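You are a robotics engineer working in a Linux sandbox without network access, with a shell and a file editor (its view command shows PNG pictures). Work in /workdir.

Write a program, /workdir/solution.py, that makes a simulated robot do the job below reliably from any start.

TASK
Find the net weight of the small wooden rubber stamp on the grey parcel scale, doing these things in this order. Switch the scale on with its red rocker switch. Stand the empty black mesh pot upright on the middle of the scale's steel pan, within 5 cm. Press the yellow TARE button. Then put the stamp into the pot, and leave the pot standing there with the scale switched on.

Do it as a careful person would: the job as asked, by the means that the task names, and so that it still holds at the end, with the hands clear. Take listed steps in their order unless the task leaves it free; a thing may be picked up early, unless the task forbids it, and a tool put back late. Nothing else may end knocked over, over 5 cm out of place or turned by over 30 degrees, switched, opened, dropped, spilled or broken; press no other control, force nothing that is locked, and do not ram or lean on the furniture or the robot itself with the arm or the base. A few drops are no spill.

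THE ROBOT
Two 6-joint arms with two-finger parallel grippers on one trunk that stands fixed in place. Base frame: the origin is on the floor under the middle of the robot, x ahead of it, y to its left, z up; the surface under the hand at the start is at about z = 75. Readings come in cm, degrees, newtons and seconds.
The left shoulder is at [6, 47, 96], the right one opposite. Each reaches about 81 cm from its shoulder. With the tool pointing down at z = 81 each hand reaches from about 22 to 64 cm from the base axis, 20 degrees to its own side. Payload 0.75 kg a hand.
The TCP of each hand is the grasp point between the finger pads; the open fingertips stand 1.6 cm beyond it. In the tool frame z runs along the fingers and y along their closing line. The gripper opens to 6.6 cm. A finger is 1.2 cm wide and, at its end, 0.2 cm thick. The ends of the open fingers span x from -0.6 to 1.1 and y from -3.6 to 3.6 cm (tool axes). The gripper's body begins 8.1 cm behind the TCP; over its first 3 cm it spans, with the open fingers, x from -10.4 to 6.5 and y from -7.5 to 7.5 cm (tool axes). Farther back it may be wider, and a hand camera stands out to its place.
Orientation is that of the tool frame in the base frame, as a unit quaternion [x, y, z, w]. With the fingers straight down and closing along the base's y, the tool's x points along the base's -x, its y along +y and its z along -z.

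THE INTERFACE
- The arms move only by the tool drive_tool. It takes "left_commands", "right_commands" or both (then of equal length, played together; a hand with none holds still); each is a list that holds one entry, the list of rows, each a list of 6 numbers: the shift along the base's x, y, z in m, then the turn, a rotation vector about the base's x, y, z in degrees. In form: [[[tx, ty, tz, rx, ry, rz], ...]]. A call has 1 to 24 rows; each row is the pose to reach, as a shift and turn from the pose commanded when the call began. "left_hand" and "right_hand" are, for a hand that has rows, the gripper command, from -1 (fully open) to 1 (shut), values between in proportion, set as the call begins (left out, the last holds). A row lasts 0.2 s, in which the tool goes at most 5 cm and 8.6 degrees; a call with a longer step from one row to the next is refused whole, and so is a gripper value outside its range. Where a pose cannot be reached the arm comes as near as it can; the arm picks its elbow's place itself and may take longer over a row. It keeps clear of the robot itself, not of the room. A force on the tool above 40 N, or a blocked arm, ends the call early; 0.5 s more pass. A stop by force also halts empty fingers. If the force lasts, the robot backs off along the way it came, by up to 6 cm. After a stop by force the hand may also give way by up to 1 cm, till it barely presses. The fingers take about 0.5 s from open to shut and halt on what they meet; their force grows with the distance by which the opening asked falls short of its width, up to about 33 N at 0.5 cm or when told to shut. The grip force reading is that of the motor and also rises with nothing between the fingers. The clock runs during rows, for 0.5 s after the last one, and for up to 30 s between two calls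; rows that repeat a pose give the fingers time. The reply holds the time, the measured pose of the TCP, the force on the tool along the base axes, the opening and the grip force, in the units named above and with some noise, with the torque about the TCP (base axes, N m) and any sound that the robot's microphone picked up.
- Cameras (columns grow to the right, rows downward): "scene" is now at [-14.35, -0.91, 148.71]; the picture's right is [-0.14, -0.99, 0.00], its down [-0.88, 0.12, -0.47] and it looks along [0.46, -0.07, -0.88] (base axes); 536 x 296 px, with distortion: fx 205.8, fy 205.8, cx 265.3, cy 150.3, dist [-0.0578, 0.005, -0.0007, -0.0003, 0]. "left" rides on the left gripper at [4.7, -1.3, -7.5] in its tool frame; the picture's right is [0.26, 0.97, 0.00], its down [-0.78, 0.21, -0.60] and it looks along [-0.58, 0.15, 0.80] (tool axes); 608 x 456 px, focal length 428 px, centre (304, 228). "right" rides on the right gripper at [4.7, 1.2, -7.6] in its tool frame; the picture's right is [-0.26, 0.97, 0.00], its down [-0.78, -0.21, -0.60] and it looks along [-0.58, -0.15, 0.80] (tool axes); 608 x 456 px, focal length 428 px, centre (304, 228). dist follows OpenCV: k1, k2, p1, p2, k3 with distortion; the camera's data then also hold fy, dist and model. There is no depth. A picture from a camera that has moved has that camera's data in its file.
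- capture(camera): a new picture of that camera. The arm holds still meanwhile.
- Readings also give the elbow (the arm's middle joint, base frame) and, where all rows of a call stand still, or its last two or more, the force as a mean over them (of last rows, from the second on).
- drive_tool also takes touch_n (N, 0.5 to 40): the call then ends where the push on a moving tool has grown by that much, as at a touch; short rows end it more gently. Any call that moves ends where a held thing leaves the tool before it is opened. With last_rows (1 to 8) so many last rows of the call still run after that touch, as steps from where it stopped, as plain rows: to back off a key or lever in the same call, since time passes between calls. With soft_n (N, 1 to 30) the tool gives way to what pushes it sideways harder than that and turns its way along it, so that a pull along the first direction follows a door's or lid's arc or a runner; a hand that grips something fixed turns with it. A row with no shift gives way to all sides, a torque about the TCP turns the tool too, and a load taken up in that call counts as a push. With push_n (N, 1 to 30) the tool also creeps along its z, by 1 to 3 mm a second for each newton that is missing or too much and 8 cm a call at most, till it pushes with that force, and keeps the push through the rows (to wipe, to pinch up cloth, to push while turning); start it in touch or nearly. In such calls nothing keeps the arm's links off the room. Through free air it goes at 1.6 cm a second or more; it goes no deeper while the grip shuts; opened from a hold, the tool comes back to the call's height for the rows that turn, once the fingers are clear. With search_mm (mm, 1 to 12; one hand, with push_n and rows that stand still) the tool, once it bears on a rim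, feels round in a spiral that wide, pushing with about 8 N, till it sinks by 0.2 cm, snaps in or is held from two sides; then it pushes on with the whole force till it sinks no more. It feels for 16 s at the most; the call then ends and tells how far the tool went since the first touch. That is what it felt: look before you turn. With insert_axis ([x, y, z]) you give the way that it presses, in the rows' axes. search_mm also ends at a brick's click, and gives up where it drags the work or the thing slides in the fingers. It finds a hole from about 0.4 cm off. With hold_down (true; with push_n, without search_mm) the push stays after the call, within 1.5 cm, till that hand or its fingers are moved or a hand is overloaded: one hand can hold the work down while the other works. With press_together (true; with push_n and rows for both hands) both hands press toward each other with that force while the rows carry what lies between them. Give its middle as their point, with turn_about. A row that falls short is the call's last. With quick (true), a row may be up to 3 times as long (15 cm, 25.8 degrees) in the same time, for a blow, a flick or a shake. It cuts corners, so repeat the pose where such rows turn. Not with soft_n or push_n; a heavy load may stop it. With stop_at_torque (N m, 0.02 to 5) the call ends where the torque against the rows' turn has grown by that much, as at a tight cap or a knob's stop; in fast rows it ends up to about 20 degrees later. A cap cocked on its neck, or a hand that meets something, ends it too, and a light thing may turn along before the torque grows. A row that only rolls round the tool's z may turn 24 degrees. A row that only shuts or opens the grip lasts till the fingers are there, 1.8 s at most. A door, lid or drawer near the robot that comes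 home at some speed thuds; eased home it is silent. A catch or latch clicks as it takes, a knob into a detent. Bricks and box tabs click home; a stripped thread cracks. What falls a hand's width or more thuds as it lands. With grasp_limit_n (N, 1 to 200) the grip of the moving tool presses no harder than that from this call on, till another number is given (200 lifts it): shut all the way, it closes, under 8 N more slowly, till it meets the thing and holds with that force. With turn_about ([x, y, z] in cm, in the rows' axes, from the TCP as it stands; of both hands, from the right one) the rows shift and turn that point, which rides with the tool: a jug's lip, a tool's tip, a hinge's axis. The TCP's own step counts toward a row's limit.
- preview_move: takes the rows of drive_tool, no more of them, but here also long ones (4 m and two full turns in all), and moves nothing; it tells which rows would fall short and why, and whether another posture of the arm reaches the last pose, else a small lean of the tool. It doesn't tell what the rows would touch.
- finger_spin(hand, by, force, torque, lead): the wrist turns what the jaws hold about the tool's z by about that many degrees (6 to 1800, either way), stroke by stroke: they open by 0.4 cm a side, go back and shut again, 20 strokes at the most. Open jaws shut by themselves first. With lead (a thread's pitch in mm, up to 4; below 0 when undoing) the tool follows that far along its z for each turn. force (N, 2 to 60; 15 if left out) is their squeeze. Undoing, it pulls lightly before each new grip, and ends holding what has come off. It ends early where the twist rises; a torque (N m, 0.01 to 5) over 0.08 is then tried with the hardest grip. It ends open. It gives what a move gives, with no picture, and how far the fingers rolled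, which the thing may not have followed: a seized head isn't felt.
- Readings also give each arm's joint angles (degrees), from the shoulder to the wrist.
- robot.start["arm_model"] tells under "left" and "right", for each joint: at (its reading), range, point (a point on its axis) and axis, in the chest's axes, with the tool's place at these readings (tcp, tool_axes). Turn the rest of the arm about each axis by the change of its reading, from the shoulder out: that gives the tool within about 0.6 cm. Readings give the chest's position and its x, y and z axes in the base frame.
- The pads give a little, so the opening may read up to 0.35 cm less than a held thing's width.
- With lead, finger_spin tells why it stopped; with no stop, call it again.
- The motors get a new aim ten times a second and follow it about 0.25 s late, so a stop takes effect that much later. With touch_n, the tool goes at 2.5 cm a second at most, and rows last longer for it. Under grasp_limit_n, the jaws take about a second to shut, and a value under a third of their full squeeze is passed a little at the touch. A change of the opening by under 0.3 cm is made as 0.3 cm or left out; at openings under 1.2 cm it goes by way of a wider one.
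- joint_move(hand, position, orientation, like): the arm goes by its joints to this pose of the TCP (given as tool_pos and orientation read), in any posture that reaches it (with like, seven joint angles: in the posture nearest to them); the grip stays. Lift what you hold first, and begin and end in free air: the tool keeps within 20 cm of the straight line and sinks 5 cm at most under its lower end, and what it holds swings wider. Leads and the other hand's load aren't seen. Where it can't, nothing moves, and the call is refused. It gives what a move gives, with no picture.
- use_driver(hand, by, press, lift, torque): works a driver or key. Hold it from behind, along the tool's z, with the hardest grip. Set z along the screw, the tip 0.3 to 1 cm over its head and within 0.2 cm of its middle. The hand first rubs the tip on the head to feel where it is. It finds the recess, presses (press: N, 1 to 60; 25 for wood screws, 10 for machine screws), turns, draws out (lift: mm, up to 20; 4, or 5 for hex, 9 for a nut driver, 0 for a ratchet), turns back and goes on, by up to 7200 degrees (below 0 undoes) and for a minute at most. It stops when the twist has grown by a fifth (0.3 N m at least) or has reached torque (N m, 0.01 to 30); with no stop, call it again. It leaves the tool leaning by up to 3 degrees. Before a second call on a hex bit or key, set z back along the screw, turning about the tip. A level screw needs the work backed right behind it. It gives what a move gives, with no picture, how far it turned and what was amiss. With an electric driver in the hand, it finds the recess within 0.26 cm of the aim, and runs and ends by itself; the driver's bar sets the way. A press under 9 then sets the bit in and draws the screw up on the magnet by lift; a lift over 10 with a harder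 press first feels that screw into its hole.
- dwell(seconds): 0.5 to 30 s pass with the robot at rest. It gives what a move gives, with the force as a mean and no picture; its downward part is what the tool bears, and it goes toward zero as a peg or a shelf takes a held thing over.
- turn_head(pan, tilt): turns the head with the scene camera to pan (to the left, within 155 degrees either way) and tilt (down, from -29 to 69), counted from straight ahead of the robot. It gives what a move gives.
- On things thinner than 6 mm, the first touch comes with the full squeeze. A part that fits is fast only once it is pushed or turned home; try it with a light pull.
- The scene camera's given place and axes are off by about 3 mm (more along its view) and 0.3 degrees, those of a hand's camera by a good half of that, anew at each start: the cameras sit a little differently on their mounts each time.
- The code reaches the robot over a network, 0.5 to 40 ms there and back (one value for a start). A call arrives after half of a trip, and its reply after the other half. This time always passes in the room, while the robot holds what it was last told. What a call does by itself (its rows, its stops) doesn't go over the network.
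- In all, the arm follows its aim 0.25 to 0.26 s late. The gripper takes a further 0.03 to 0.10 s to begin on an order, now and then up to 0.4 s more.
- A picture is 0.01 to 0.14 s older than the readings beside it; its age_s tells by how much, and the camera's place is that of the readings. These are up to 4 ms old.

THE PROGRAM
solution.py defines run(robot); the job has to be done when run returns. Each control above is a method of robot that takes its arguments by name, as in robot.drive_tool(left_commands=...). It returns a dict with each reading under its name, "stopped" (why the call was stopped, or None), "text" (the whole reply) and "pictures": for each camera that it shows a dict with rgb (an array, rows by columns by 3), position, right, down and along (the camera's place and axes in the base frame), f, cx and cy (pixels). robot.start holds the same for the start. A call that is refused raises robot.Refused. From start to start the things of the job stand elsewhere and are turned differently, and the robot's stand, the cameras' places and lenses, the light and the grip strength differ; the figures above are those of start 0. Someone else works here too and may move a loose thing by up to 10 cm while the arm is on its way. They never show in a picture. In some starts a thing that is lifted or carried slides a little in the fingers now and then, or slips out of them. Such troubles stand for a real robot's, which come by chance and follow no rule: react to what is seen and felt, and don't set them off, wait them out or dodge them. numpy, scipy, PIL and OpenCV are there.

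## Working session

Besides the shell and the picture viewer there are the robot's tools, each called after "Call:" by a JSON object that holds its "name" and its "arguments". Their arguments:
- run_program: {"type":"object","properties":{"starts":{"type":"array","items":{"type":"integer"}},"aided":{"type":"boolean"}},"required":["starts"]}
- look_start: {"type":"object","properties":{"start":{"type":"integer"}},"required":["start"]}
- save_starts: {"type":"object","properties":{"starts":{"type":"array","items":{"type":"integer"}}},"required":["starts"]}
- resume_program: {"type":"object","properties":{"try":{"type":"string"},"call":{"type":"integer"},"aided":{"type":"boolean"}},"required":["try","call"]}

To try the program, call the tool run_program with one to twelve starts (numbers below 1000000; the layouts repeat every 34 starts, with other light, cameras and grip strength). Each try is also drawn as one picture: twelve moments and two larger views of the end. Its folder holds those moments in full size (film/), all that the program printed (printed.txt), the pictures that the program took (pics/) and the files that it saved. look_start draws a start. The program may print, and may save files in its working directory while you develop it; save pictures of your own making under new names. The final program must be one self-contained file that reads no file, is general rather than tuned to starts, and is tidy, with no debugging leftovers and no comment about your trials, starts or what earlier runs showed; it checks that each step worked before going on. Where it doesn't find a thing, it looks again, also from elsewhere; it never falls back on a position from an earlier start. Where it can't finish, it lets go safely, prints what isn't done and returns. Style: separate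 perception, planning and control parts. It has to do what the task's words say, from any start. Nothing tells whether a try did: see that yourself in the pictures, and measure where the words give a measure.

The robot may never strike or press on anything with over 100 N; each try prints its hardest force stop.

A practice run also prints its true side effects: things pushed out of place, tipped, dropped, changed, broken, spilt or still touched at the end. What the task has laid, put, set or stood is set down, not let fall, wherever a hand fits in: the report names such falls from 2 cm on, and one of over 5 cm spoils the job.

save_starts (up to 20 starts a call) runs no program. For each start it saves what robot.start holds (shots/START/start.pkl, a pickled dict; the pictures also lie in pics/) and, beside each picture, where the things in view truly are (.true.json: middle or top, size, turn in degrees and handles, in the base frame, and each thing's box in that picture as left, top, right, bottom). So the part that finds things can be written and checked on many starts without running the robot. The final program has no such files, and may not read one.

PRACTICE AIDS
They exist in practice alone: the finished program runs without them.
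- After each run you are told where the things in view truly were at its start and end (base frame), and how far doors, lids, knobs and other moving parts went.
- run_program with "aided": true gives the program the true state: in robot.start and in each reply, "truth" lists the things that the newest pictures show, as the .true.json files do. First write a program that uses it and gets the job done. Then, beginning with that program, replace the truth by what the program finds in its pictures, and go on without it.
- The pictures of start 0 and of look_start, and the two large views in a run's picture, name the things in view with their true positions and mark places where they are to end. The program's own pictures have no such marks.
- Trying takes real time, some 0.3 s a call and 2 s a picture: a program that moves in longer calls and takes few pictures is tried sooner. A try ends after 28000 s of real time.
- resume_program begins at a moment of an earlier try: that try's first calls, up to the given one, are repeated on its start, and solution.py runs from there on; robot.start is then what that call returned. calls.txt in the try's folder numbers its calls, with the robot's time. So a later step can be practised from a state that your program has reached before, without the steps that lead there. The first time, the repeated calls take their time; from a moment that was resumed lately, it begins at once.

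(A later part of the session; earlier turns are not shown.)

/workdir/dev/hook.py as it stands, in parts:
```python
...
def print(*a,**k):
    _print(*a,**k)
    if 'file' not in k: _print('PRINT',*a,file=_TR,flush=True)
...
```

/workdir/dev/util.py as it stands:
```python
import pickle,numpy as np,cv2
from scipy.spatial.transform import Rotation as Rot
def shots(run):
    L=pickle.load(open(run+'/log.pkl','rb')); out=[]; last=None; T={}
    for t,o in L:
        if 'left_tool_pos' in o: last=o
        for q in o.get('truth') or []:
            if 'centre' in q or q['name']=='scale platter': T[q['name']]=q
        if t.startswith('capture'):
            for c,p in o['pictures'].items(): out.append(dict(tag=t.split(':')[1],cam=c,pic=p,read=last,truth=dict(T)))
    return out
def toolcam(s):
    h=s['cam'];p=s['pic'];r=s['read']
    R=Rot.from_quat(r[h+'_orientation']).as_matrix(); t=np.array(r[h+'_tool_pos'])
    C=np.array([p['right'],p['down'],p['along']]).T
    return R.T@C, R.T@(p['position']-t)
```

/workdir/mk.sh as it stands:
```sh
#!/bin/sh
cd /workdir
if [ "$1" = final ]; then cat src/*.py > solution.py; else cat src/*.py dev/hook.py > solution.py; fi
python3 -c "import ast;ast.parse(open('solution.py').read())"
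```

```bash
cd /workdir && ls runs/040_start224/pics | tr '\n' ' '; echo; awk '{d=$2-p; p=$2; printf "%s:%s(%.1f) ", $1, substr($4,1,2), d}' runs/040_start224/calls.txt
```

```text
000_left.json 000_left.png 000_right.json 000_right.png 000_scene.json 000_scene.png 005_scene.json 005_scene.png 010_left.json 010_left.png 016_left.json 016_left.png 045_left.json 045_left.png 049_scene.json 049_scene.png 050_scene.json 050_scene.png 053_right.json 053_right.png 058_right.json 058_right.png 063_right.json 063_right.png 066_right.json 066_right.png 072_right.json 072_right.png 076_right.json 076_right.png 099_scene.json 099_scene.png 100_scene.json 100_scene.png 106_left.json 106_left.png 115_left.json 115_left.png 139_left.json 139_left.png 143_scene.json 143_scene.png 144_scene.json 144_scene.png 149_left.json 149_left.png 151_left.json 151_left.png 154_left.json 154_left.png 157_left.json 157_left.png 162_left.json 162_left.png 163_left.json 163_left.png 166_left.json 166_left.png 167_left.json 167_left.png 169_left.json 169_left.png 170_left.json 170_left.png 174_left.json 174_left.png 175_left.json 175_left.png 196_left.json 196_left.png 202_left.json 202_left.png 205_scene.json 205_scene.png 
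1:dr(2.9) 2:dr(2.7) 3:tu(1.1) 4:ca(0.0) 5:dr(6.0) 6:dr(1.1) 7:dr(1.3) 8:ca(0.0) 9:dr(2.0) 10:dr(1.5) 11:dr(1.5) 12:dr(1.5) 13:ca(0.0) 14:dr(2.9) 15:dr(2.1) 16:dr(1.7) 17:dr(1.5) 18:dr(1.1) 19:dr(1.1) 20:dr(1.1) 21:dr(1.2) 22:dr(1.1) 23:dr(1.1) 24:dr(1.1) 25:dr(1.1) 26:dr(1.1) 27:dr(1.1) 28:dr(1.2) 29:dr(1.7) 30:dr(1.5) 31:dr(1.9) 32:dr(1.1) 33:dr(2.1) 34:dr(1.1) 35:dr(1.5) 36:ca(0.0) 37:dr(1.7) 38:dr(3.9) 39:ca(0.0) 40:ca(0.8) 41:dr(6.7) 42:ca(0.1) 43:dr(2.0) 44:dr(1.5) 45:dr(1.5) 46:ca(0.0) 47:dr(2.3) 48:dr(1.5) 49:dr(1.5) 50:ca(0.0) 51:dr(1.6) 52:dr(1.9) 53:ca(0.0) 54:dr(4.6) 55:dr(1.1) 56:dr(1.1) 57:dr(1.1) 58:ca(0.0) 59:dr(1.9) 60:dr(1.6) 61:ca(0.0) 62:dr(1.5) 63:dr(1.1) 64:dr(1.1) 65:dr(1.1) 66:dr(1.1) 67:dr(1.1) 68:dr(1.1) 69:dr(1.1) 70:dr(1.1) 71:dr(1.1) 72:dr(1.2) 73:dr(1.1) 74:dr(1.1) 75:dr(1.3) 76:dr(1.5) 77:dr(1.3) 78:dr(1.1) 79:dr(3.9) 80:ca(0.0) 81:ca(1.1) 82:dr(6.3) 83:dr(2.9) 84:dr(1.1) 85:dr(1.5) 86:ca(0.0) 87:dr(2.1) 88:dr(1.5) 89:dr(1.5) 90:dr(1.5) 91:dr(1.5) 92:dr(1.5) 93:ca(0.0) 94:dr(4.7) 95:dr(2.1) 96:dr(1.7) 97:dr(1.5) 98:dr(1.1) 99:dr(1.1) 100:dr(1.1) 101:dr(1.1) 102:dr(1.2) 103:dr(1.9) 104:dr(1.5) 105:dr(1.5) 106:dr(2.0) 107:dr(1.2) 108:dr(5.4) 109:dr(1.7) 110:dr(1.1) 111:dr(1.5) 112:dr(1.1) 113:dr(1.1) 114:ca(0.0) 115:dr(2.2) 116:dr(3.7) 117:ca(0.0) 118:ca(0.7) 119:dr(5.6) 120:dr(3.3) 121:dr(1.4) 122:ca(0.0) 123:dr(2.5) 124:ca(0.0) 125:dr(2.4) 126:dr(1.5) 127:ca(0.0) 128:dr(1.6) 129:dr(1.8) 130:ca(0.0) 131:dr(3.8) 132:dr(1.9) 133:dr(1.8) 134:ca(0.0) 135:ca(0.3) 136:dr(2.3) 137:dr(1.5) 138:ca(0.0) 139:ca(0.3) 140:dr(2.3) 141:ca(0.0) 142:ca(0.3) 143:dr(2.9) 144:dr(1.6) 145:ca(0.0) 146:ca(0.3) 147:dr(3.2) 148:dr(1.5) 149:dr(1.1) 150:dr(1.1) 151:dr(1.1) 152:dr(1.1) 153:dr(1.1) 154:dr(1.1) 155:dr(1.1) 156:dr(1.1) 157:dr(1.1) 158:dr(1.1) 159:dr(1.1) 160:dr(1.2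) 161:dr(1.3) 162:dr(2.7) 163:dr(1.3) 164:dr(1.6) 165:ca(0.0) 166:dr(6.3) 167:dr(3.7) 168:dr(1.1) 169:dr(1.7) 170:ca(0.0) 171:dr(6.4) 172:dr(3.9) 173:ca(0.0) 
```

```bash
cd /workdir && cat > solution.py <<'EOF'
def run(robot):
    print(robot.start.get("stopped"), robot.start["left_tool_pos"], robot.start["left_wrist_force"], robot.start["left_opening"])
    print([l for l in robot.start["text"].splitlines() if "heard" in l or "stop" in l])
EOF
```

```text
(no output)
```

Call:
{"name": "resume_program", "arguments": {"try": "040_start224", "call": 28}}

```text
start 224: the program ran to its end; ended at 42 s after 0 calls; force stops 1, the hardest at 40 N; side effects: scale switch is still touched; picture: runs/042_start224/film.png
truly, at the start (base frame, cm): scale switch middle [63.8, 19.2, 79.8], turned to -8.0 degrees (shut -8.0, open 8.0); pen pot middle [46.3, -30.3, 79.9], turned -168.0 degrees; scale platter top [55.0, 0.4, 80.9], turned 117.0 degrees; tare button middle [66.8, 13.4, 79.8], slid to -0.0 (shut 0.0, open 0.3); rubber stamp middle [34.7, 30.9, 78.7], turned 116.0 degrees; pen pot top [46.3, -30.3, 75.4], turned -168.0 degrees; daylight lamp box middle [55.3, 91.0, 86.3], turned -87.0 degrees; marker pen middle [45.0, 50.0, 75.9], turned -90.0 degrees; parcel scale middle [57.7, 1.8, 78.1], turned 117.0 degrees; daylight lamp box middle [55.5, 104.0, 86.3], turned -94.0 degrees; long carton flap middle [65.7, 99.0, 105.2], turned to 120.0 degrees (shut 0.0, open 120.0)
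truly, at the end (base frame, cm): pen pot middle [46.3, -30.3, 79.9], turned -168.0 degrees; scale platter top [55.1, 0.6, 81.1], turned 117.0 degrees; tare button middle [66.9, 13.5, 79.3], slid to -0.0 (shut 0.0, open 0.3); rubber stamp middle [34.7, 30.9, 78.7], turned 116.0 degrees; pen pot top [46.3, -30.3, 75.4], turned -168.0 degrees; parcel scale middle [57.7, 1.9, 78.1], turned 117.0 degrees; sleeve offcut middle [70.4, 47.7, 75.6], turned -90.0 degrees; marker pen middle [45.0, 50.0, 75.9], turned -90.0 degrees; pressure roller middle [83.7, -7.2, 78.3], turned to 0.0 degrees (shut 0.0, open 360.0); tape dispenser middle [87.2, -12.3, 78.3], turned -90.0 degrees; used tape roll middle [87.0, -15.0, 78.3], turned -90.0 degrees; tape hub middle [87.0, -15.0, 77.6], turned to 0.0 degrees (shut 0.0, open 360.0)
truly, parts that move: scale switch turns from -8 (shut) to 8 (open) degrees: -8 at the start, -8 to 8 on the way, 8 at the end; tare button slides from 0 (shut) to 3 (open) mm: -0 at the start, -0 to -0 on the way, -0 at the end; long carton flap turns from 0 (shut) to 120 (open) degrees: 120 at the start, 120 to 120 on the way, 120 at the end; pressure roller turns from 0 (shut) to 360 (open) degrees: 0 at the start, 0 to 0 on the way, 0 at the end; tape hub turns from 0 (shut) to 360 (open) degrees: 0 at the start, 0 to 0 on the way, 0 at the end
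stopped in row 3 (left hand): the force on the tool passed its limit at 40 N (the readings are from after the stop); the commanded pose is now the measured one [62.84, 20.52, 80.71] [-0.6, 1.2, 0.2] 0.01
['heard: click', 'stops so far: 1, the hardest at 40 N', 'stopped in row 3 (left hand): the force on the tool passed its limit at 40 N (the readings are from after the stop); the commanded pose is now the measured one']
```

```bash
cd /workdir && ./mk.sh final && cmp solution.py dev/final_v2.py && echo same
```

```text
same
```

Call:
{"name": "run_program", "arguments": {"starts": [241,242,243,245,246,247,248,249,252,255,256]}}

```text
start 241: the program ran to its end; ended at 237 s after 155 calls; force stops 0; side effects: none; picture: runs/043_start241/film.png
truly, at the start (base frame, cm): scale switch middle [49.5, 7.7, 79.5], turned to -8.0 degrees (shut -8.0, open 8.0); pen pot middle [43.3, -43.9, 79.9], turned 84.0 degrees; scale platter top [33.0, -4.9, 80.8], turned 89.0 degrees; tare button middle [49.5, 1.2, 79.5], slid to -0.0 (shut 0.0, open 0.3); rubber stamp middle [37.6, 25.7, 78.7], turned 141.0 degrees; pen pot top [43.3, -43.9, 75.4], turned 84.0 degrees; parcel scale middle [36.0, -4.9, 77.9], turned 89.0 degrees; sleeve snippet middle [55.8, 23.6, 75.1], turned -90.0 degrees
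truly, at the end (base frame, cm): scale switch middle [49.5, 7.7, 79.5], turned to 8.0 degrees (shut -8.0, open 8.0); pen pot middle [32.8, -5.7, 85.7], turned 139.0 degrees; scale platter top [33.0, -4.9, 80.8], turned 89.0 degrees; tare button middle [49.5, 1.2, 79.5], slid to -0.0 (shut 0.0, open 0.3); rubber stamp middle [32.7, -5.7, 84.9], turned 139.0 degrees; pen pot top [32.8, -5.7, 81.2], turned 139.0 degrees; marker pen middle [40.0, 45.0, 75.9], turned -90.0 degrees
truly, parts that move: scale switch turns from -8 (shut) to 8 (open) degrees: -8 at the start, -8 to 8 on the way, 8 at the end; tare button slides from 0 (shut) to 3 (open) mm: -0 at the start, -0 to 2.5 on the way, -0 at the end; pressure roller turns from 0 (shut) to 360 (open) degrees: 0 at the start, 0 to 0 on the way, 0 at the end; tape hub turns from 0 (shut) to 360 (open) degrees: 0 at the start, 0 to 0 on the way, 0 at the end; tape brake turns from 0 (shut) to 7 (open) degrees: -0 at the start, -0 to -0 on the way, -0 at the end
The stamp's net weight is 35 g.

start 242: the program ran to its end; ended at 220 s after 140 calls; force stops 0; side effects: none; picture: runs/043_start242/film.png
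truly, at the start (base frame, cm): scale switch middle [31.1, 23.5, 79.5], turned to -8.0 degrees (shut -8.0, open 8.0); pen pot middle [42.3, -39.7, 79.9], turned -93.0 degrees; scale platter top [41.3, 5.4, 80.8], turned 172.0 degrees; tare button middle [37.5, 22.5, 79.5], slid to -0.0 (shut 0.0, open 0.3); rubber stamp middle [42.6, 36.8, 78.7], turned -108.0 degrees; pen pot top [42.3, -39.7, 75.4], turned -93.0 degrees; parcel scale middle [41.7, 8.4, 77.9], turned 172.0 degrees
truly, at the end (base frame, cm): scale switch middle [31.0, 23.5, 79.5], turned to 8.0 degrees (shut -8.0, open 8.0); pen pot middle [41.0, 4.7, 85.7], turned -72.0 degrees; tare button middle [37.5, 22.5, 79.5], slid to -0.0 (shut 0.0, open 0.3); rubber stamp middle [41.2, 4.5, 84.9], turned -154.0 degrees; marker pen middle [45.0, 50.0, 75.9], turned -90.0 degrees
truly, parts that move: scale switch turns from -8 (shut) to 8 (open) degrees: -8 at the start, -8 to 8 on the way, 8 at the end; tare button slides from 0 (shut) to 3 (open) mm: -0 at the start, -0 to 2.7 on the way, -0 at the end; pressure roller turns from 0 (shut) to 360 (open) degrees: 0 at the start, 0 to 0 on the way, 0 at the end
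The stamp's net weight is 35 g.

start 243: the program ran to its end; ended at 237 s after 157 calls; force stops 0; side effects: none; picture: runs/043_start243/film.png
truly, at the start (base frame, cm): scale switch middle [62.6, -16.5, 79.5], turned to -8.0 degrees (shut -8.0, open 8.0); pen pot middle [40.1, -35.7, 79.9], turned 119.0 degrees; scale platter top [50.6, 0.4, 80.8], turned -2.0 degrees; rubber stamp middle [40.7, 24.0, 78.7], turned -77.0 degrees; pen pot top [40.1, -35.7, 75.4], turned 119.0 degrees; parcel scale middle [50.5, -2.6, 77.9], turned -2.0 degrees
truly, at the end (base frame, cm): pen pot middle [48.7, 2.0, 85.7], turned 128.0 degrees; scale platter top [50.6, 0.4, 80.8], turned -2.0 degrees; tare button middle [56.2, -16.2, 79.5], slid to -0.0 (shut 0.0, open 0.3); rubber stamp middle [48.6, 2.3, 84.9], turned -70.0 degrees; pen pot top [48.7, 2.0, 81.2], turned 128.0 degrees; marker pen middle [50.0, 45.0, 75.9], turned -90.0 degrees
truly, parts that move: scale switch turns from -8 (shut) to 8 (open) degrees: -8 at the start, -8 to 8 on the way, 8 at the end; tare button slides from 0 (shut) to 3 (open) mm: -0 at the start, -0 to 2.6 on the way, -0 at the end; pressure roller turns from 0 (shut) to 360 (open) degrees: 0 at the start, 0 to 0 on the way, 0 at the end; tape hub turns from 0 (shut) to 360 (open) degrees: 0 at the start, 0 to 0 on the way, 0 at the end; tape brake turns from 0 (shut) to 7 (open) degrees: -0 at the start, -0 to -0 on the way, -0 at the end
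The stamp's net weight is 35 g.

start 245: the program ran to its end; ended at 457 s after 209 calls; force stops 0; side effects: none; picture: runs/043_start245/film.png
truly, at the start (base frame, cm): scale switch middle [29.9, 11.1, 79.5], turned to -8.0 degrees (shut -8.0, open 8.0); pen pot middle [57.2, -31.2, 79.9], turned -174.0 degrees; scale platter top [44.2, -3.9, 80.8], turned -174.0 degrees; tare button middle [36.3, 11.8, 79.5], slid to -0.0 (shut 0.0, open 0.3); rubber stamp middle [53.2, 29.4, 78.7], turned 112.0 degrees; pen pot top [57.2, -31.2, 75.4], turned -174.0 degrees; parcel scale middle [43.9, -0.9, 77.9], turned -174.0 degrees; sleeve snippet middle [60.8, 28.6, 75.1], turned -90.0 degrees
truly, at the end (base frame, cm): scale switch middle [29.8, 11.1, 79.5], turned to 8.0 degrees (shut -8.0, open 8.0); pen pot middle [43.0, -2.0, 85.7], turned -126.0 degrees; scale platter top [44.2, -3.9, 80.8], turned -174.0 degrees; tare button middle [36.3, 11.8, 79.5], slid to -0.0 (shut 0.0, open 0.3); rubber stamp middle [42.8, -1.9, 84.9], turned 103.0 degrees; marker pen middle [45.0, 50.0, 75.9], turned -90.0 degrees
truly, parts that move: scale switch turns from -8 (shut) to 8 (open) degrees: -8 at the start, -8 to 8 on the way, 8 at the end; tare button slides from 0 (shut) to 3 (open) mm: -0 at the start, -0 to 2.8 on the way, -0 at the end; tape hub turns from 0 (shut) to 360 (open) degrees: 0 at the start, 0 to 0 on the way, 0 at the end; pressure roller turns from 0 (shut) to 360 (open) degrees: 0 at the start, 0 to 0 on the way, 0 at the end; tape brake turns from 0 (shut) to 7 (open) degrees: -0 at the start, -0 to -0 on the way, -0 at the end
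Setback: the pot can't be found.
The stamp's net weight is 35 g.

start 246: the program ran to its end; ended at 367 s after 203 calls; force stops 0; side effects: none; picture: runs/043_start246/film.png
truly, at the start (base frame, cm): scale switch middle [25.5, 7.7, 79.5], turned to -8.0 degrees (shut -8.0, open 8.0); pen pot middle [45.3, -42.1, 79.9], turned 73.0 degrees; scale platter top [39.5, -7.7, 80.8], turned -175.0 degrees; tare button middle [32.0, 8.2, 79.5], slid to -0.0 (shut 0.0, open 0.3); rubber stamp middle [40.4, 25.9, 78.7], turned -143.0 degrees; pen pot top [45.3, -42.1, 75.4], turned 73.0 degrees; parcel scale middle [39.2, -4.7, 77.9], turned -175.0 degrees; sleeve snippet middle [55.8, 23.6, 75.1], turned -90.0 degrees
truly, at the end (base frame, cm): scale switch middle [25.5, 7.7, 79.5], turned to 8.0 degrees (shut -8.0, open 8.0); pen pot middle [38.0, -5.9, 85.7], turned 127.0 degrees; tare button middle [32.0, 8.2, 79.5], slid to -0.0 (shut 0.0, open 0.3); rubber stamp middle [37.8, -6.0, 84.9], turned 168.0 degrees; marker pen middle [40.0, 45.0, 75.9], turned -90.0 degrees
truly, parts that move: scale switch turns from -8 (shut) to 8 (open) degrees: -8 at the start, -8 to 8 on the way, 8 at the end; tare button slides from 0 (shut) to 3 (open) mm: -0 at the start, -0 to 2.4 on the way, -0 at the end; tape hub turns from 0 (shut) to 360 (open) degrees: 0 at the start, 0 to 0 on the way, 0 at the end; pressure roller turns from 0 (shut) to 360 (open) degrees: 0 at the start, 0 to 0 on the way, 0 at the end
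Setback: the right hand has come down on something.
The stamp's net weight is 35 g.

start 247: the program ran to its end; ended at 238 s after 153 calls; force stops 0; side effects: none; picture: runs/043_start247/film.png
truly, at the start (base frame, cm): scale switch middle [33.5, 17.6, 79.5], turned to -8.0 degrees (shut -8.0, open 8.0); pen pot middle [47.9, -29.4, 79.9], turned 147.0 degrees; scale platter top [46.7, 1.7, 80.8], turned -178.0 degrees; tare button middle [39.9, 17.9, 79.5], slid to -0.0 (shut 0.0, open 0.3); rubber stamp middle [34.7, 30.5, 78.7], turned -165.0 degrees; pen pot top [47.9, -29.4, 75.4], turned 147.0 degrees; parcel scale middle [46.6, 4.7, 77.9], turned -178.0 degrees
truly, at the end (base frame, cm): scale switch middle [33.4, 17.6, 79.5], turned to 8.0 degrees (shut -8.0, open 8.0); pen pot middle [44.6, 1.9, 85.7], turned 164.0 degrees; scale platter top [46.7, 1.7, 80.8], turned -178.0 degrees; tare button middle [39.9, 17.9, 79.5], slid to -0.0 (shut 0.0, open 0.3); rubber stamp middle [44.6, 1.8, 84.9], turned 151.0 degrees; pen pot top [44.6, 1.9, 81.2], turned 164.0 degrees; marker pen middle [45.0, 50.0, 75.9], turned -90.0 degrees
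truly, parts that move: scale switch turns from -8 (shut) to 8 (open) degrees: -8 at the start, -8 to 8 on the way, 8 at the end; tare button slides from 0 (shut) to 3 (open) mm: -0 at the start, -0 to 3 on the way, -0 at the end; pressure roller turns from 0 (shut) to 360 (open) degrees: 0 at the start, 0 to 0 on the way, 0 at the end
Setback: the pot isn't where it was seen.
The stamp's net weight is 35 g.

start 248: the program ran to its end; ended at 254 s after 152 calls; force stops 0; side effects: none; picture: runs/043_start248/film.png
truly, at the start (base frame, cm): scale switch middle [61.1, 18.9, 79.5], turned to -8.0 degrees (shut -8.0, open 8.0); pen pot middle [56.8, -28.0, 79.9], turned 157.0 degrees; scale platter top [47.2, 3.5, 80.8], turned 100.0 degrees; tare button middle [62.3, 12.5, 79.5], slid to -0.0 (shut 0.0, open 0.3); rubber stamp middle [49.1, 30.0, 78.7], turned 147.0 degrees; pen pot top [56.8, -28.0, 75.4], turned 157.0 degrees; parcel scale middle [50.2, 4.0, 77.9], turned 100.0 degrees
truly, at the end (base frame, cm): scale switch middle [61.1, 18.9, 79.5], turned to 8.0 degrees (shut -8.0, open 8.0); pen pot middle [45.8, 2.7, 85.7], turned -165.0 degrees; scale platter top [47.2, 3.5, 80.8], turned 100.0 degrees; tare button middle [62.3, 12.5, 79.5], slid to -0.0 (shut 0.0, open 0.3); rubber stamp middle [45.8, 2.6, 84.9], turned 145.0 degrees; marker pen middle [50.0, 50.0, 75.9], turned -90.0 degrees
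truly, parts that move: scale switch turns from -8 (shut) to 8 (open) degrees: -8 at the start, -8 to 8 on the way, 8 at the end; tare button slides from 0 (shut) to 3 (open) mm: -0 at the start, -0 to 3 on the way, -0 at the end; pressure roller turns from 0 (shut) to 360 (open) degrees: 0 at the start, 0 to 0 on the way, 0 at the end; tape hub turns from 0 (shut) to 360 (open) degrees: 0 at the start, 0 to 0 on the way, 0 at the end; tape brake turns from 0 (shut) to 7 (open) degrees: -0 at the start, -0 to -0 on the way, -0 at the end
The stamp's net weight is 35 g.

start 249: the program ran to its end; ended at 258 s after 172 calls; force stops 0; side effects: none; picture: runs/043_start249/film.png
truly, at the start (base frame, cm): scale switch middle [55.1, -13.5, 79.5], turned to -8.0 degrees (shut -8.0, open 8.0); pen pot middle [51.0, -36.0, 79.9], turned 98.0 degrees; scale platter top [46.2, 5.2, 80.8], turned -12.0 degrees; tare button middle [48.8, -12.1, 79.5], slid to -0.0 (shut 0.0, open 0.3); rubber stamp middle [59.5, 33.7, 78.7], turned -104.0 degrees; pen pot top [51.0, -36.0, 75.4], turned 98.0 degrees; parcel scale middle [45.6, 2.3, 77.9], turned -12.0 degrees
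truly, at the end (base frame, cm): scale switch middle [55.2, -13.5, 79.5], turned to 8.0 degrees (shut -8.0, open 8.0); pen pot middle [45.8, 4.6, 85.7], turned 124.0 degrees; scale platter top [46.2, 5.2, 80.8], turned -12.0 degrees; tare button middle [48.8, -12.1, 79.5], slid to -0.0 (shut 0.0, open 0.3); rubber stamp middle [46.2, 4.2, 84.9], turned -137.0 degrees; marker pen middle [45.0, 50.0, 75.9], turned -90.0 degrees
truly, parts that move: scale switch turns from -8 (shut) to 8 (open) degrees: -8 at the start, -8 to 8 on the way, 8 at the end; tare button slides from 0 (shut) to 3 (open) mm: -0 at the start, -0 to 2 on the way, -0 at the end; pressure roller turns from 0 (shut) to 360 (open) degrees: 0 at the start, 0 to 0 on the way, 0 at the end; tape hub turns from 0 (shut) to 360 (open) degrees: 0 at the start, 0 to 0 on the way, 0 at the end; tape brake turns from 0 (shut) to 7 (open) degrees: -0 at the start, -0 to -0 on the way, -0 at the end; short carton flap turns from 0 (shut) to 120 (open) degrees: 120 at the start, 120 to 120 on the way, 120 at the end
Setback: the stamp has slipped out of the fingers.
The stamp's net weight is 35 g.

start 252: the program ran to its end; ended at 260 s after 160 calls; force stops 0; side effects: none; picture: runs/043_start252/film.png
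truly, at the start (base frame, cm): scale switch middle [27.3, -10.6, 79.5], turned to -8.0 degrees (shut -8.0, open 8.0); pen pot middle [43.5, -29.9, 79.9], turned -56.0 degrees; scale platter top [43.7, 2.1, 80.8], turned -90.0 degrees; tare button middle [27.3, -4.1, 79.5], slid to -0.0 (shut 0.0, open 0.3); rubber stamp middle [35.2, 39.0, 78.7], turned 141.0 degrees; pen pot top [43.5, -29.9, 75.4], turned -56.0 degrees; parcel scale middle [40.7, 2.1, 77.9], turned -90.0 degrees; sleeve snippet middle [60.8, 28.6, 75.1], turned -90.0 degrees
truly, at the end (base frame, cm): scale switch middle [27.3, -10.6, 79.5], turned to 8.0 degrees (shut -8.0, open 8.0); pen pot middle [43.4, 2.5, 85.7], turned -19.0 degrees; scale platter top [43.7, 2.1, 80.8], turned -90.0 degrees; tare button middle [27.3, -4.1, 79.5], slid to -0.0 (shut 0.0, open 0.3); rubber stamp middle [43.6, 2.6, 84.9], turned 77.0 degrees; marker pen middle [45.0, 50.0, 75.9], turned -90.0 degrees
truly, parts that move: scale switch turns from -8 (shut) to 8 (open) degrees: -8 at the start, -8 to 8 on the way, 8 at the end; tare button slides from 0 (shut) to 3 (open) mm: -0 at the start, -0 to 2.7 on the way, -0 at the end; pressure roller turns from 0 (shut) to 360 (open) degrees: 0 at the start, 0 to 0 on the way, 0 at the end
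Setback: the pot isn't where it was seen.
The stamp's net weight is 35 g.

start 255: the program ran to its end; ended at 239 s after 150 calls; force stops 0; side effects: none; picture: runs/043_start255/film.png
truly, at the start (base frame, cm): scale switch middle [37.8, -11.6, 79.5], turned to -8.0 degrees (shut -8.0, open 8.0); pen pot middle [45.0, -27.4, 79.9], turned 172.0 degrees; scale platter top [53.2, 2.3, 80.8], turned -86.0 degrees; tare button middle [37.3, -5.1, 79.5], slid to -0.0 (shut 0.0, open 0.3); rubber stamp middle [46.0, 28.8, 78.7], turned 15.0 degrees; pen pot top [45.0, -27.4, 75.4], turned 172.0 degrees; parcel scale middle [50.2, 2.1, 77.9], turned -86.0 degrees
truly, at the end (base frame, cm): scale switch middle [37.8, -11.6, 79.5], turned to 8.0 degrees (shut -8.0, open 8.0); pen pot middle [50.0, 4.0, 85.7], turned 176.0 degrees; tare button middle [37.3, -5.1, 79.5], slid to -0.0 (shut 0.0, open 0.3); rubber stamp middle [49.9, 3.8, 84.9], turned -31.0 degrees; marker pen middle [50.0, 45.0, 75.9], turned -90.0 degrees
truly, parts that move: scale switch turns from -8 (shut) to 8 (open) degrees: -8 at the start, -8 to 8 on the way, 8 at the end; tare button slides from 0 (shut) to 3 (open) mm: -0 at the start, -0 to 3 on the way, -0 at the end
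The stamp's net weight is 35 g.

start 256: the program ran to its end; ended at 303 s after 167 calls; force stops 0; side effects: none; picture: runs/043_start256/film.png
truly, at the start (base frame, cm): scale switch middle [33.8, -5.7, 79.5], turned to -8.0 degrees (shut -8.0, open 8.0); pen pot middle [49.2, -24.6, 79.9], turned -96.0 degrees; scale platter top [47.8, 9.6, 80.8], turned -80.0 degrees; tare button middle [32.7, 0.7, 79.5], slid to -0.0 (shut 0.0, open 0.3); rubber stamp middle [52.3, 42.1, 78.7], turned -169.0 degrees; pen pot top [49.2, -24.6, 75.4], turned -96.0 degrees; parcel scale middle [44.8, 9.1, 77.9], turned -80.0 degrees
truly, at the end (base frame, cm): scale switch middle [33.8, -5.7, 79.5], turned to 8.0 degrees (shut -8.0, open 8.0); pen pot middle [47.1, 8.2, 85.7], turned -82.0 degrees; tare button middle [32.7, 0.7, 79.5], slid to -0.0 (shut 0.0, open 0.3); rubber stamp middle [47.1, 8.4, 84.9], turned 143.0 degrees; pen pot top [47.1, 8.2, 81.2], turned -82.0 degrees; marker pen middle [45.0, 55.0, 75.9], turned -90.0 degrees
truly, parts that move: scale switch turns from -8 (shut) to 8 (open) degrees: -8 at the start, -8 to 8 on the way, 8 at the end; tare button slides from 0 (shut) to 3 (open) mm: -0 at the start, -0 to 2.5 on the way, -0 at the end; pressure roller turns from 0 (shut) to 360 (open) degrees: 0 at the start, 0 to 0 on the way, 0 at the end; tape hub turns from 0 (shut) to 360 (open) degrees: 0 at the start, 0 to 0 on the way, 0 at the end
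The stamp's net weight is 35 g.
```

View /workdir/runs/043_start245/film.png

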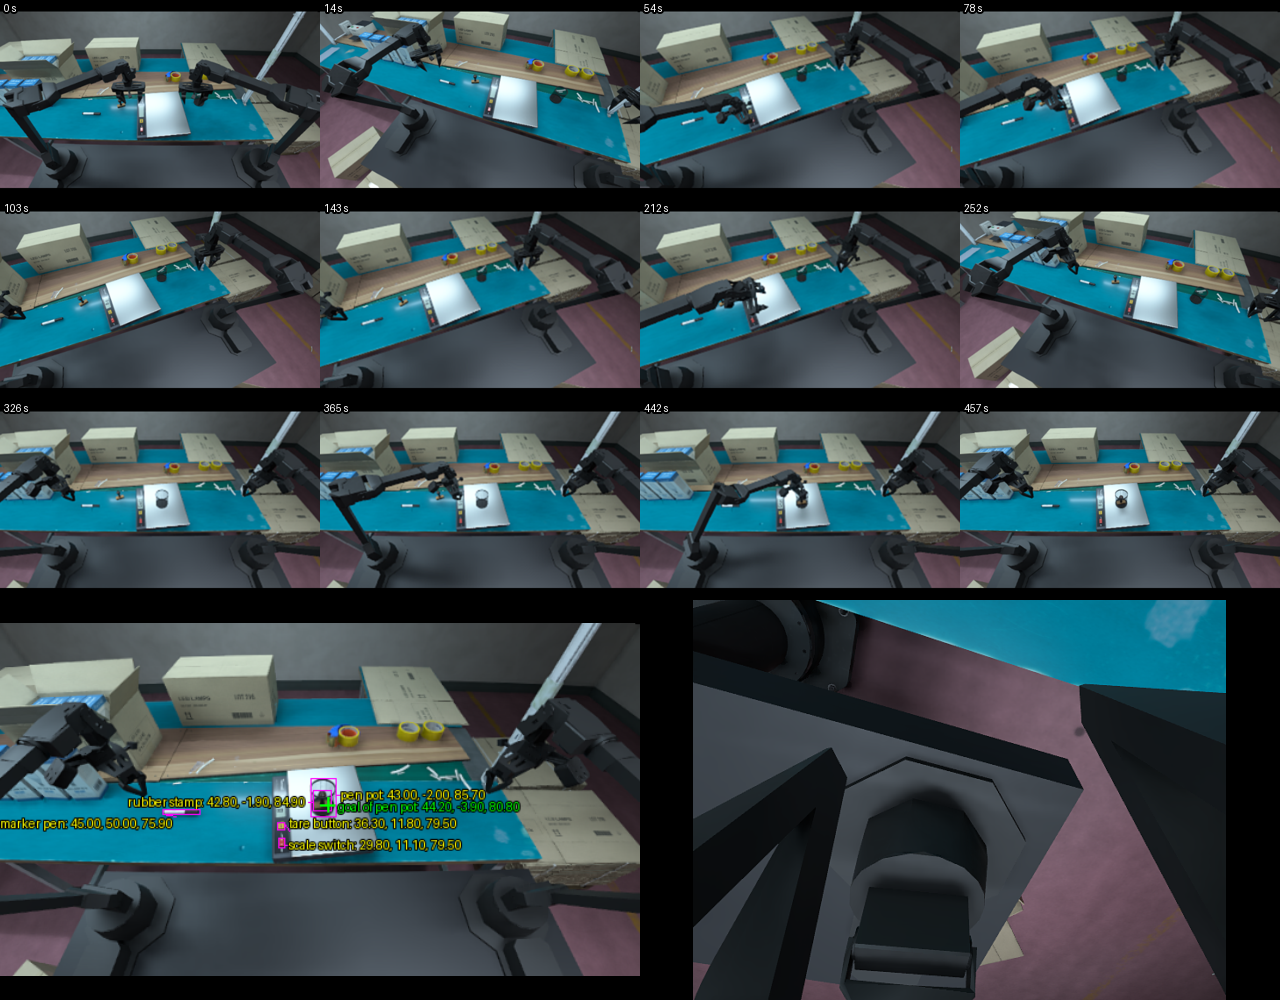

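View /workdir/runs/043_start246/film.png

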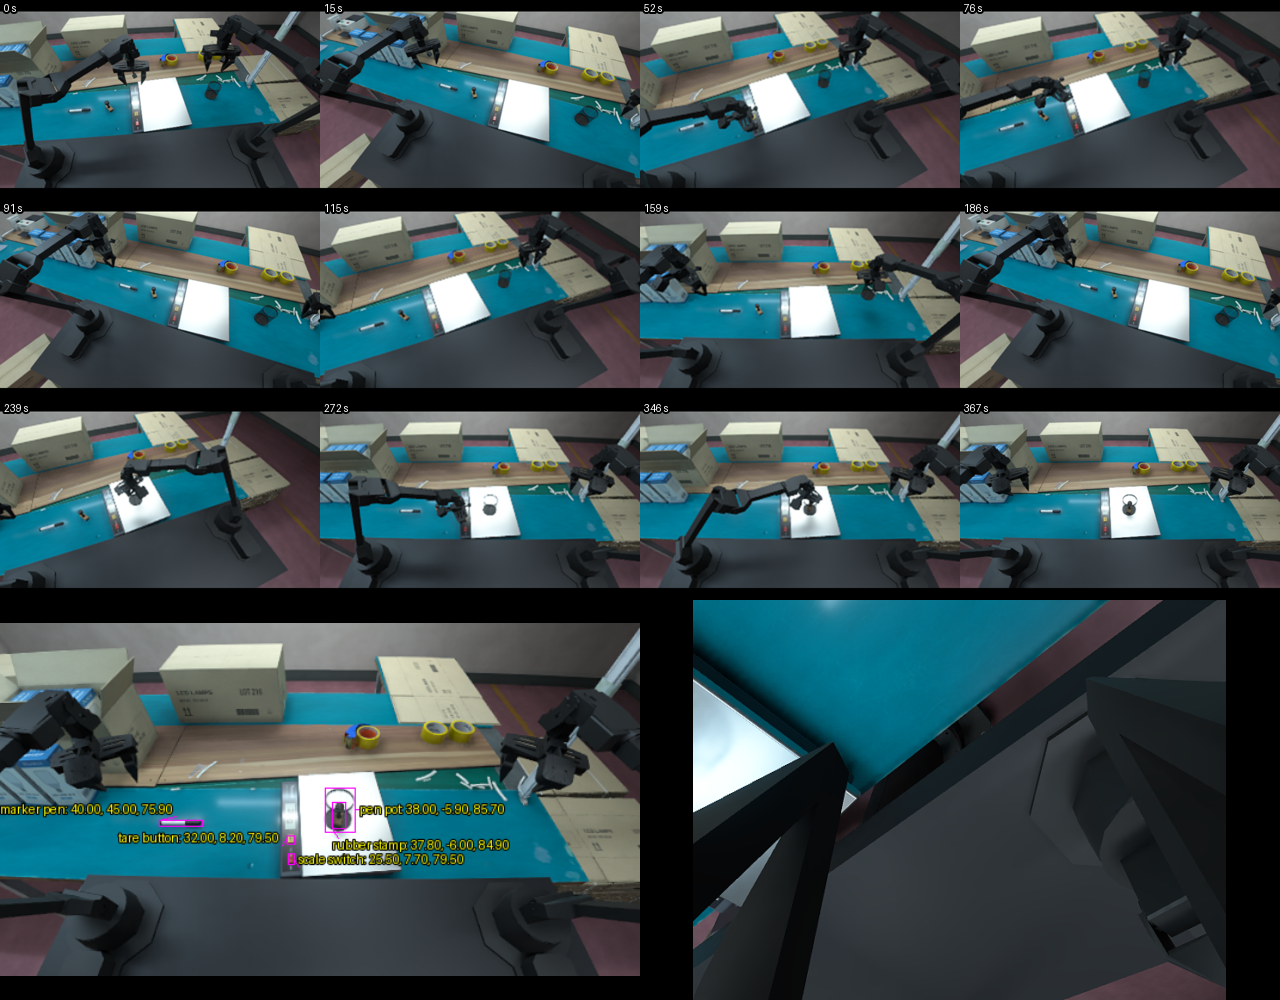

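```bash
cd /workdir && for s in 245 246; do ls runs/043_start$s/pics/*.png | xargs -n1 basename | sed 's/.png//' | tr '\n' ' '; echo; awk '$4!="drive_tool"{printf "%s@%s:%s ", $1, $2, substr($4,1,2)}' runs/043_start$s/calls.txt; echo; done; cat dev/mont.py; cat dev/lib.py
```

```text
000_left 000_right 000_scene 005_scene 008_scene 011_scene 015_right 021_left 024_left 045_left 050_scene 053_scene 056_scene 059_right 063_left 067_right 071_left 074_left 078_right 082_left 086_right 090_left 093_left 097_right 100_left 104_scene 106_scene 108_scene 110_right 114_scene 118_right 123_right 128_right 131_right 135_right 137_right 149_scene 150_scene 153_left 155_left 178_left 181_scene 182_scene 185_left 187_left 191_left 195_left 200_left 201_left 207_left 208_left 210_left 211_left 220_left 221_left 238_left 241_left 244_scene 
3@6.7:tu 4@6.7:ca 5@14.0:tu 6@14.0:ca 7@21.4:tu 8@21.5:ca 11@31.1:ca 15@47.0:ca 17@53.8:ca 34@80.8:ca 37@88.4:tu 38@88.4:ca 39@95.3:tu 40@95.3:ca 41@102.5:tu 42@102.5:ca 44@110.4:ca 47@121.8:ca 50@134.5:ca 53@146.1:ca 55@155.9:ca 58@169.1:ca 61@179.4:ca 64@191.5:ca 67@203.1:ca 69@212.5:ca 72@226.0:ca 75@235.2:ca 77@244.9:tu 78@244.9:ca 79@251.7:tu 80@251.7:ca 81@258.6:tu 82@258.6:ca 84@266.5:ca 86@276.4:tu 87@276.4:ca 91@285.6:ca 95@291.4:ca 100@298.9:ca 103@303.0:ca 106@308.7:ca 108@310.6:ca 119@325.9:ca 120@326.8:ca 123@331.9:ca 125@338.4:ca 146@368.4:ca 149@373.1:ca 150@373.7:ca 153@377.9:ca 155@380.4:ca 159@385.8:ca 163@391.2:ca 167@398.9:ca 168@399.3:ca 174@407.3:ca 175@407.6:ca 177@409.3:ca 178@409.6:ca 186@421.4:ca 187@421.6:ca 203@448.4:ca 206@452.4:ca 209@457.1:ca 
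000_left 000_right 000_scene 005_scene 008_scene 011_scene 014_right 020_left 025_left 044_left 049_scene 052_scene 055_scene 058_right 062_scene 066_right 070_right 076_right 080_right 082_right 095_right 107_scene 109_scene 111_scene 113_right 117_right 121_right 123_right 127_right 129_right 134_right 151_scene 152_scene 155_left 157_left 176_left 179_scene 180_scene 184_left 189_left 192_left 196_left 200_left 201_left 204_left 205_left 207_left 208_left 211_left 212_left 229_left 232_left 236_scene 
3@6.5:tu 4@6.5:ca 5@14.7:tu 6@14.7:ca 7@23.3:tu 8@23.3:ca 10@32.0:ca 14@46.9:ca 18@51.9:ca 33@75.5:ca 36@83.1:tu 37@83.1:ca 38@90.7:tu 39@90.7:ca 40@99.0:tu 41@99.0:ca 43@107.2:ca 45@116.5:tu 46@116.5:ca 49@124.6:ca 53@130.3:ca 58@137.1:ca 61@140.7:ca 63@145.8:ca 74@163.6:ca 84@177.2:ca 85@185.7:tu 86@185.7:ca 87@194.5:tu 88@194.5:ca 90@203.4:ca 93@214.6:ca 97@219.7:ca 99@221.9:ca 102@226.1:ca 104@231.2:ca 109@237.6:ca 123@256.9:tu 124@256.9:ca 125@257.9:ca 128@263.0:ca 130@265.2:ca 147@289.1:ca 150@293.9:ca 151@294.5:ca 155@305.8:ca 159@311.3:ca 162@315.2:ca 166@320.1:ca 170@327.5:ca 171@327.8:ca 173@329.6:ca 174@329.9:ca 176@331.5:ca 177@331.8:ca 180@335.8:ca 181@335.9:ca 197@358.2:ca 200@362.5:ca 203@367.4:ca 
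import sys
from PIL import Image, ImageDraw
def mont(files,out,cols=3,scale=1.0):
    ims=[Image.open(f).convert('RGB') for f in files]
    w=int(max(i.width for i in ims)*scale);h=int(max(i.height for i in ims)*scale)
    W=Image.new('RGB',(w*cols,h*((len(ims)+cols-1)//cols)))
    for k,(i,f) in enumerate(zip(ims,files)):
        i=i.resize((int(i.width*scale),int(i.height*scale)),Image.LANCZOS); ImageDraw.Draw(i).text((2,2),'/'.join(f.split('/')[-3:]).replace('pics/',''),fill=(255,0,255))
        W.paste(i,((k%cols)*w,(k//cols)*h))
    W.save(out)
if __name__=='__main__':
    mont(sys.argv[4:],sys.argv[1],int(sys.argv[2]),float(sys.argv[3]))
import sys,os; sys.path.insert(0,'/workdir/dev')
from util import *
import glob as _g
exec(compile(''.join(open(f).read() for f in sorted(_g.glob('/workdir/src/*.py'))),'src','exec'))
np.set_printoptions(precision=2,suppress=True,linewidth=200)
def toolpose(s):
    h=s['cam'];r=s['read']; return Pose(np.array(r[h+'_tool_pos']),Rot.from_quat(r[h+'_orientation']).as_matrix())
def hview(s,mask=True):
    T=toolpose(s); v=View(s['pic'],pivot=T.p); op=s['read'][s['cam']+'_opening']
    if mask:
        for sg in(-1,1): v.block(T(finger(sg,op)),12); v.block(T(finger_root(sg,op)),12)
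    return v
def truepose(T,name):
    if name=='scale': t=T['scale platter']; return Pose(np.array(t['top']),turn(UP*t['yaw']))
    t=T['pen pot' if name=='pot' else 'rubber stamp']; return Pose(np.array(t['centre'][:2]+[t['foot_top_z'][0]]),turn(UP*t['yaw']))
def draw(v,shape,pose,im=None,col=(255,0,255),k=1):
    if im is None:
        im=v.rgb.astype(np.uint8).copy(); im[v.blocked>0]=im[v.blocked>0]//2+np.uint8([50,0,0])
        if k!=1: im=cv2.resize(im,None,fx=k,fy=k,interpolation=cv2.INTER_CUBIC)
    for part,P,N in outline(v,shape,pose,5):
        for u,n in zip(v.project(pose(P)),N):
            u=(u+.5)*k-.5
            if abs(u).max()<5000: cv2.circle(im,tuple(np.round(u).astype(int)),1,col,-1)
    return im
def save(ims,out='m0.png',cols=4,scale=1.):
    h=max(i.shape[0] for i in ims);w=max(i.shape[1] for i in ims); cols=min(cols,len(ims))
    W=np.zeros((h*((len(ims)+cols-1)//cols),w*cols,3),np.uint8)
    for k,i in enumerate(ims): W[(k//cols)*h:(k//cols)*h+i.shape[0],(k%cols)*w:(k%cols)*w+i.shape[1]]=i
    cv2.imwrite('/workdir/'+out,cv2.resize(W,None,fx=scale,fy=scale,interpolation=cv2.INTER_AREA)[...,::-1])
def startshots(s):
    import json
    d=pickle.load(open(f'/workdir/shots/{s}/start.pkl','rb')); T={}
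    for c in ['scene','left','right']:
        for t in json.load(open(f'/workdir/shots/{s}/pics/000_{c}.true.json'))['things']:
            if 'centre' in t or t['name']=='scale platter': T[t['name']]=t
    return {c:dict(cam=c,pic=d['pictures'][c],read=d,truth=T,tag='start') for c in d['pictures']}
def loadfit(f):
    d=pickle.load(open(f,'rb'))
    un=lambda x: Pose(x[1],x[2]) if isinstance(x,tuple) and x and isinstance(x[0],str) and x[0]=='Pose' else Doubt(*x[1:]) if isinstance(x,tuple) and x and isinstance(x[0],str) and x[0]=='Doubt' else [un(y) for y in x] if isinstance(x,list) else x
    v=View(dict(rgb=d['rgb'],f=d['focal'][0],fy=d['focal'][1],cx=d['centre'][0]+.5,cy=d['centre'][1]+.5,dist=d['dist']),un(d['cam']),d['pivot'])
    v.blocked=np.unpackbits(d['blocked'])[:v.blocked.size].reshape(v.blocked.shape).copy()
    d['args']=[un(a) for a in d['args']]; d['result']=un(d['result']); d['view']=v
    return d
```

```bash
cd /workdir && P=runs/043_start245/pics && python3 dev/mont.py m0.png 4 0.55 $P/015_right.png $P/059_right.png $P/063_left.png $P/067_right.png $P/071_left.png $P/078_right.png $P/086_right.png $P/097_right.png $P/110_right.png $P/050_scene.png $P/056_scene.png $P/114_scene.png && P=runs/043_start246/pics && python3 dev/mont.py m1.png 4 0.55 $P/058_right.png $P/066_right.png $P/070_right.png $P/076_right.png $P/080_right.png $P/082_right.png $P/095_right.png $P/113_right.png $P/123_right.png $P/127_right.png $P/129_right.png $P/134_right.png; sed -n 56,86p runs/043_start246/calls.txt | tr '\n' ';'
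```

```text
56 135.6 s drive_tool;57 137.1 s drive_tool;58 137.1 s capture;59 138.7 s drive_tool;60 140.7 s drive_tool;61 140.7 s capture;62 145.8 s drive_tool;63 145.8 s capture;64 147.7 s drive_tool;65 149.2 s drive_tool;66 150.7 s drive_tool;67 152.2 s drive_tool;68 153.6 s drive_tool;69 154.9 s drive_tool;70 159.4 s drive_tool;71 161.4 s drive_tool;72 162.5 s drive_tool;73 163.6 s drive_tool;74 163.6 s capture;75 165.5 s drive_tool;76 167.0 s drive_tool;77 168.1 s drive_tool;78 169.2 s drive_tool;79 170.6 s drive_tool;80 172.1 s drive_tool;81 173.6 s drive_tool;82 175.1 s drive_tool;83 177.2 s drive_tool;84 177.2 s capture;85 185.7 s turn_head;86 185.7 s capture;
```

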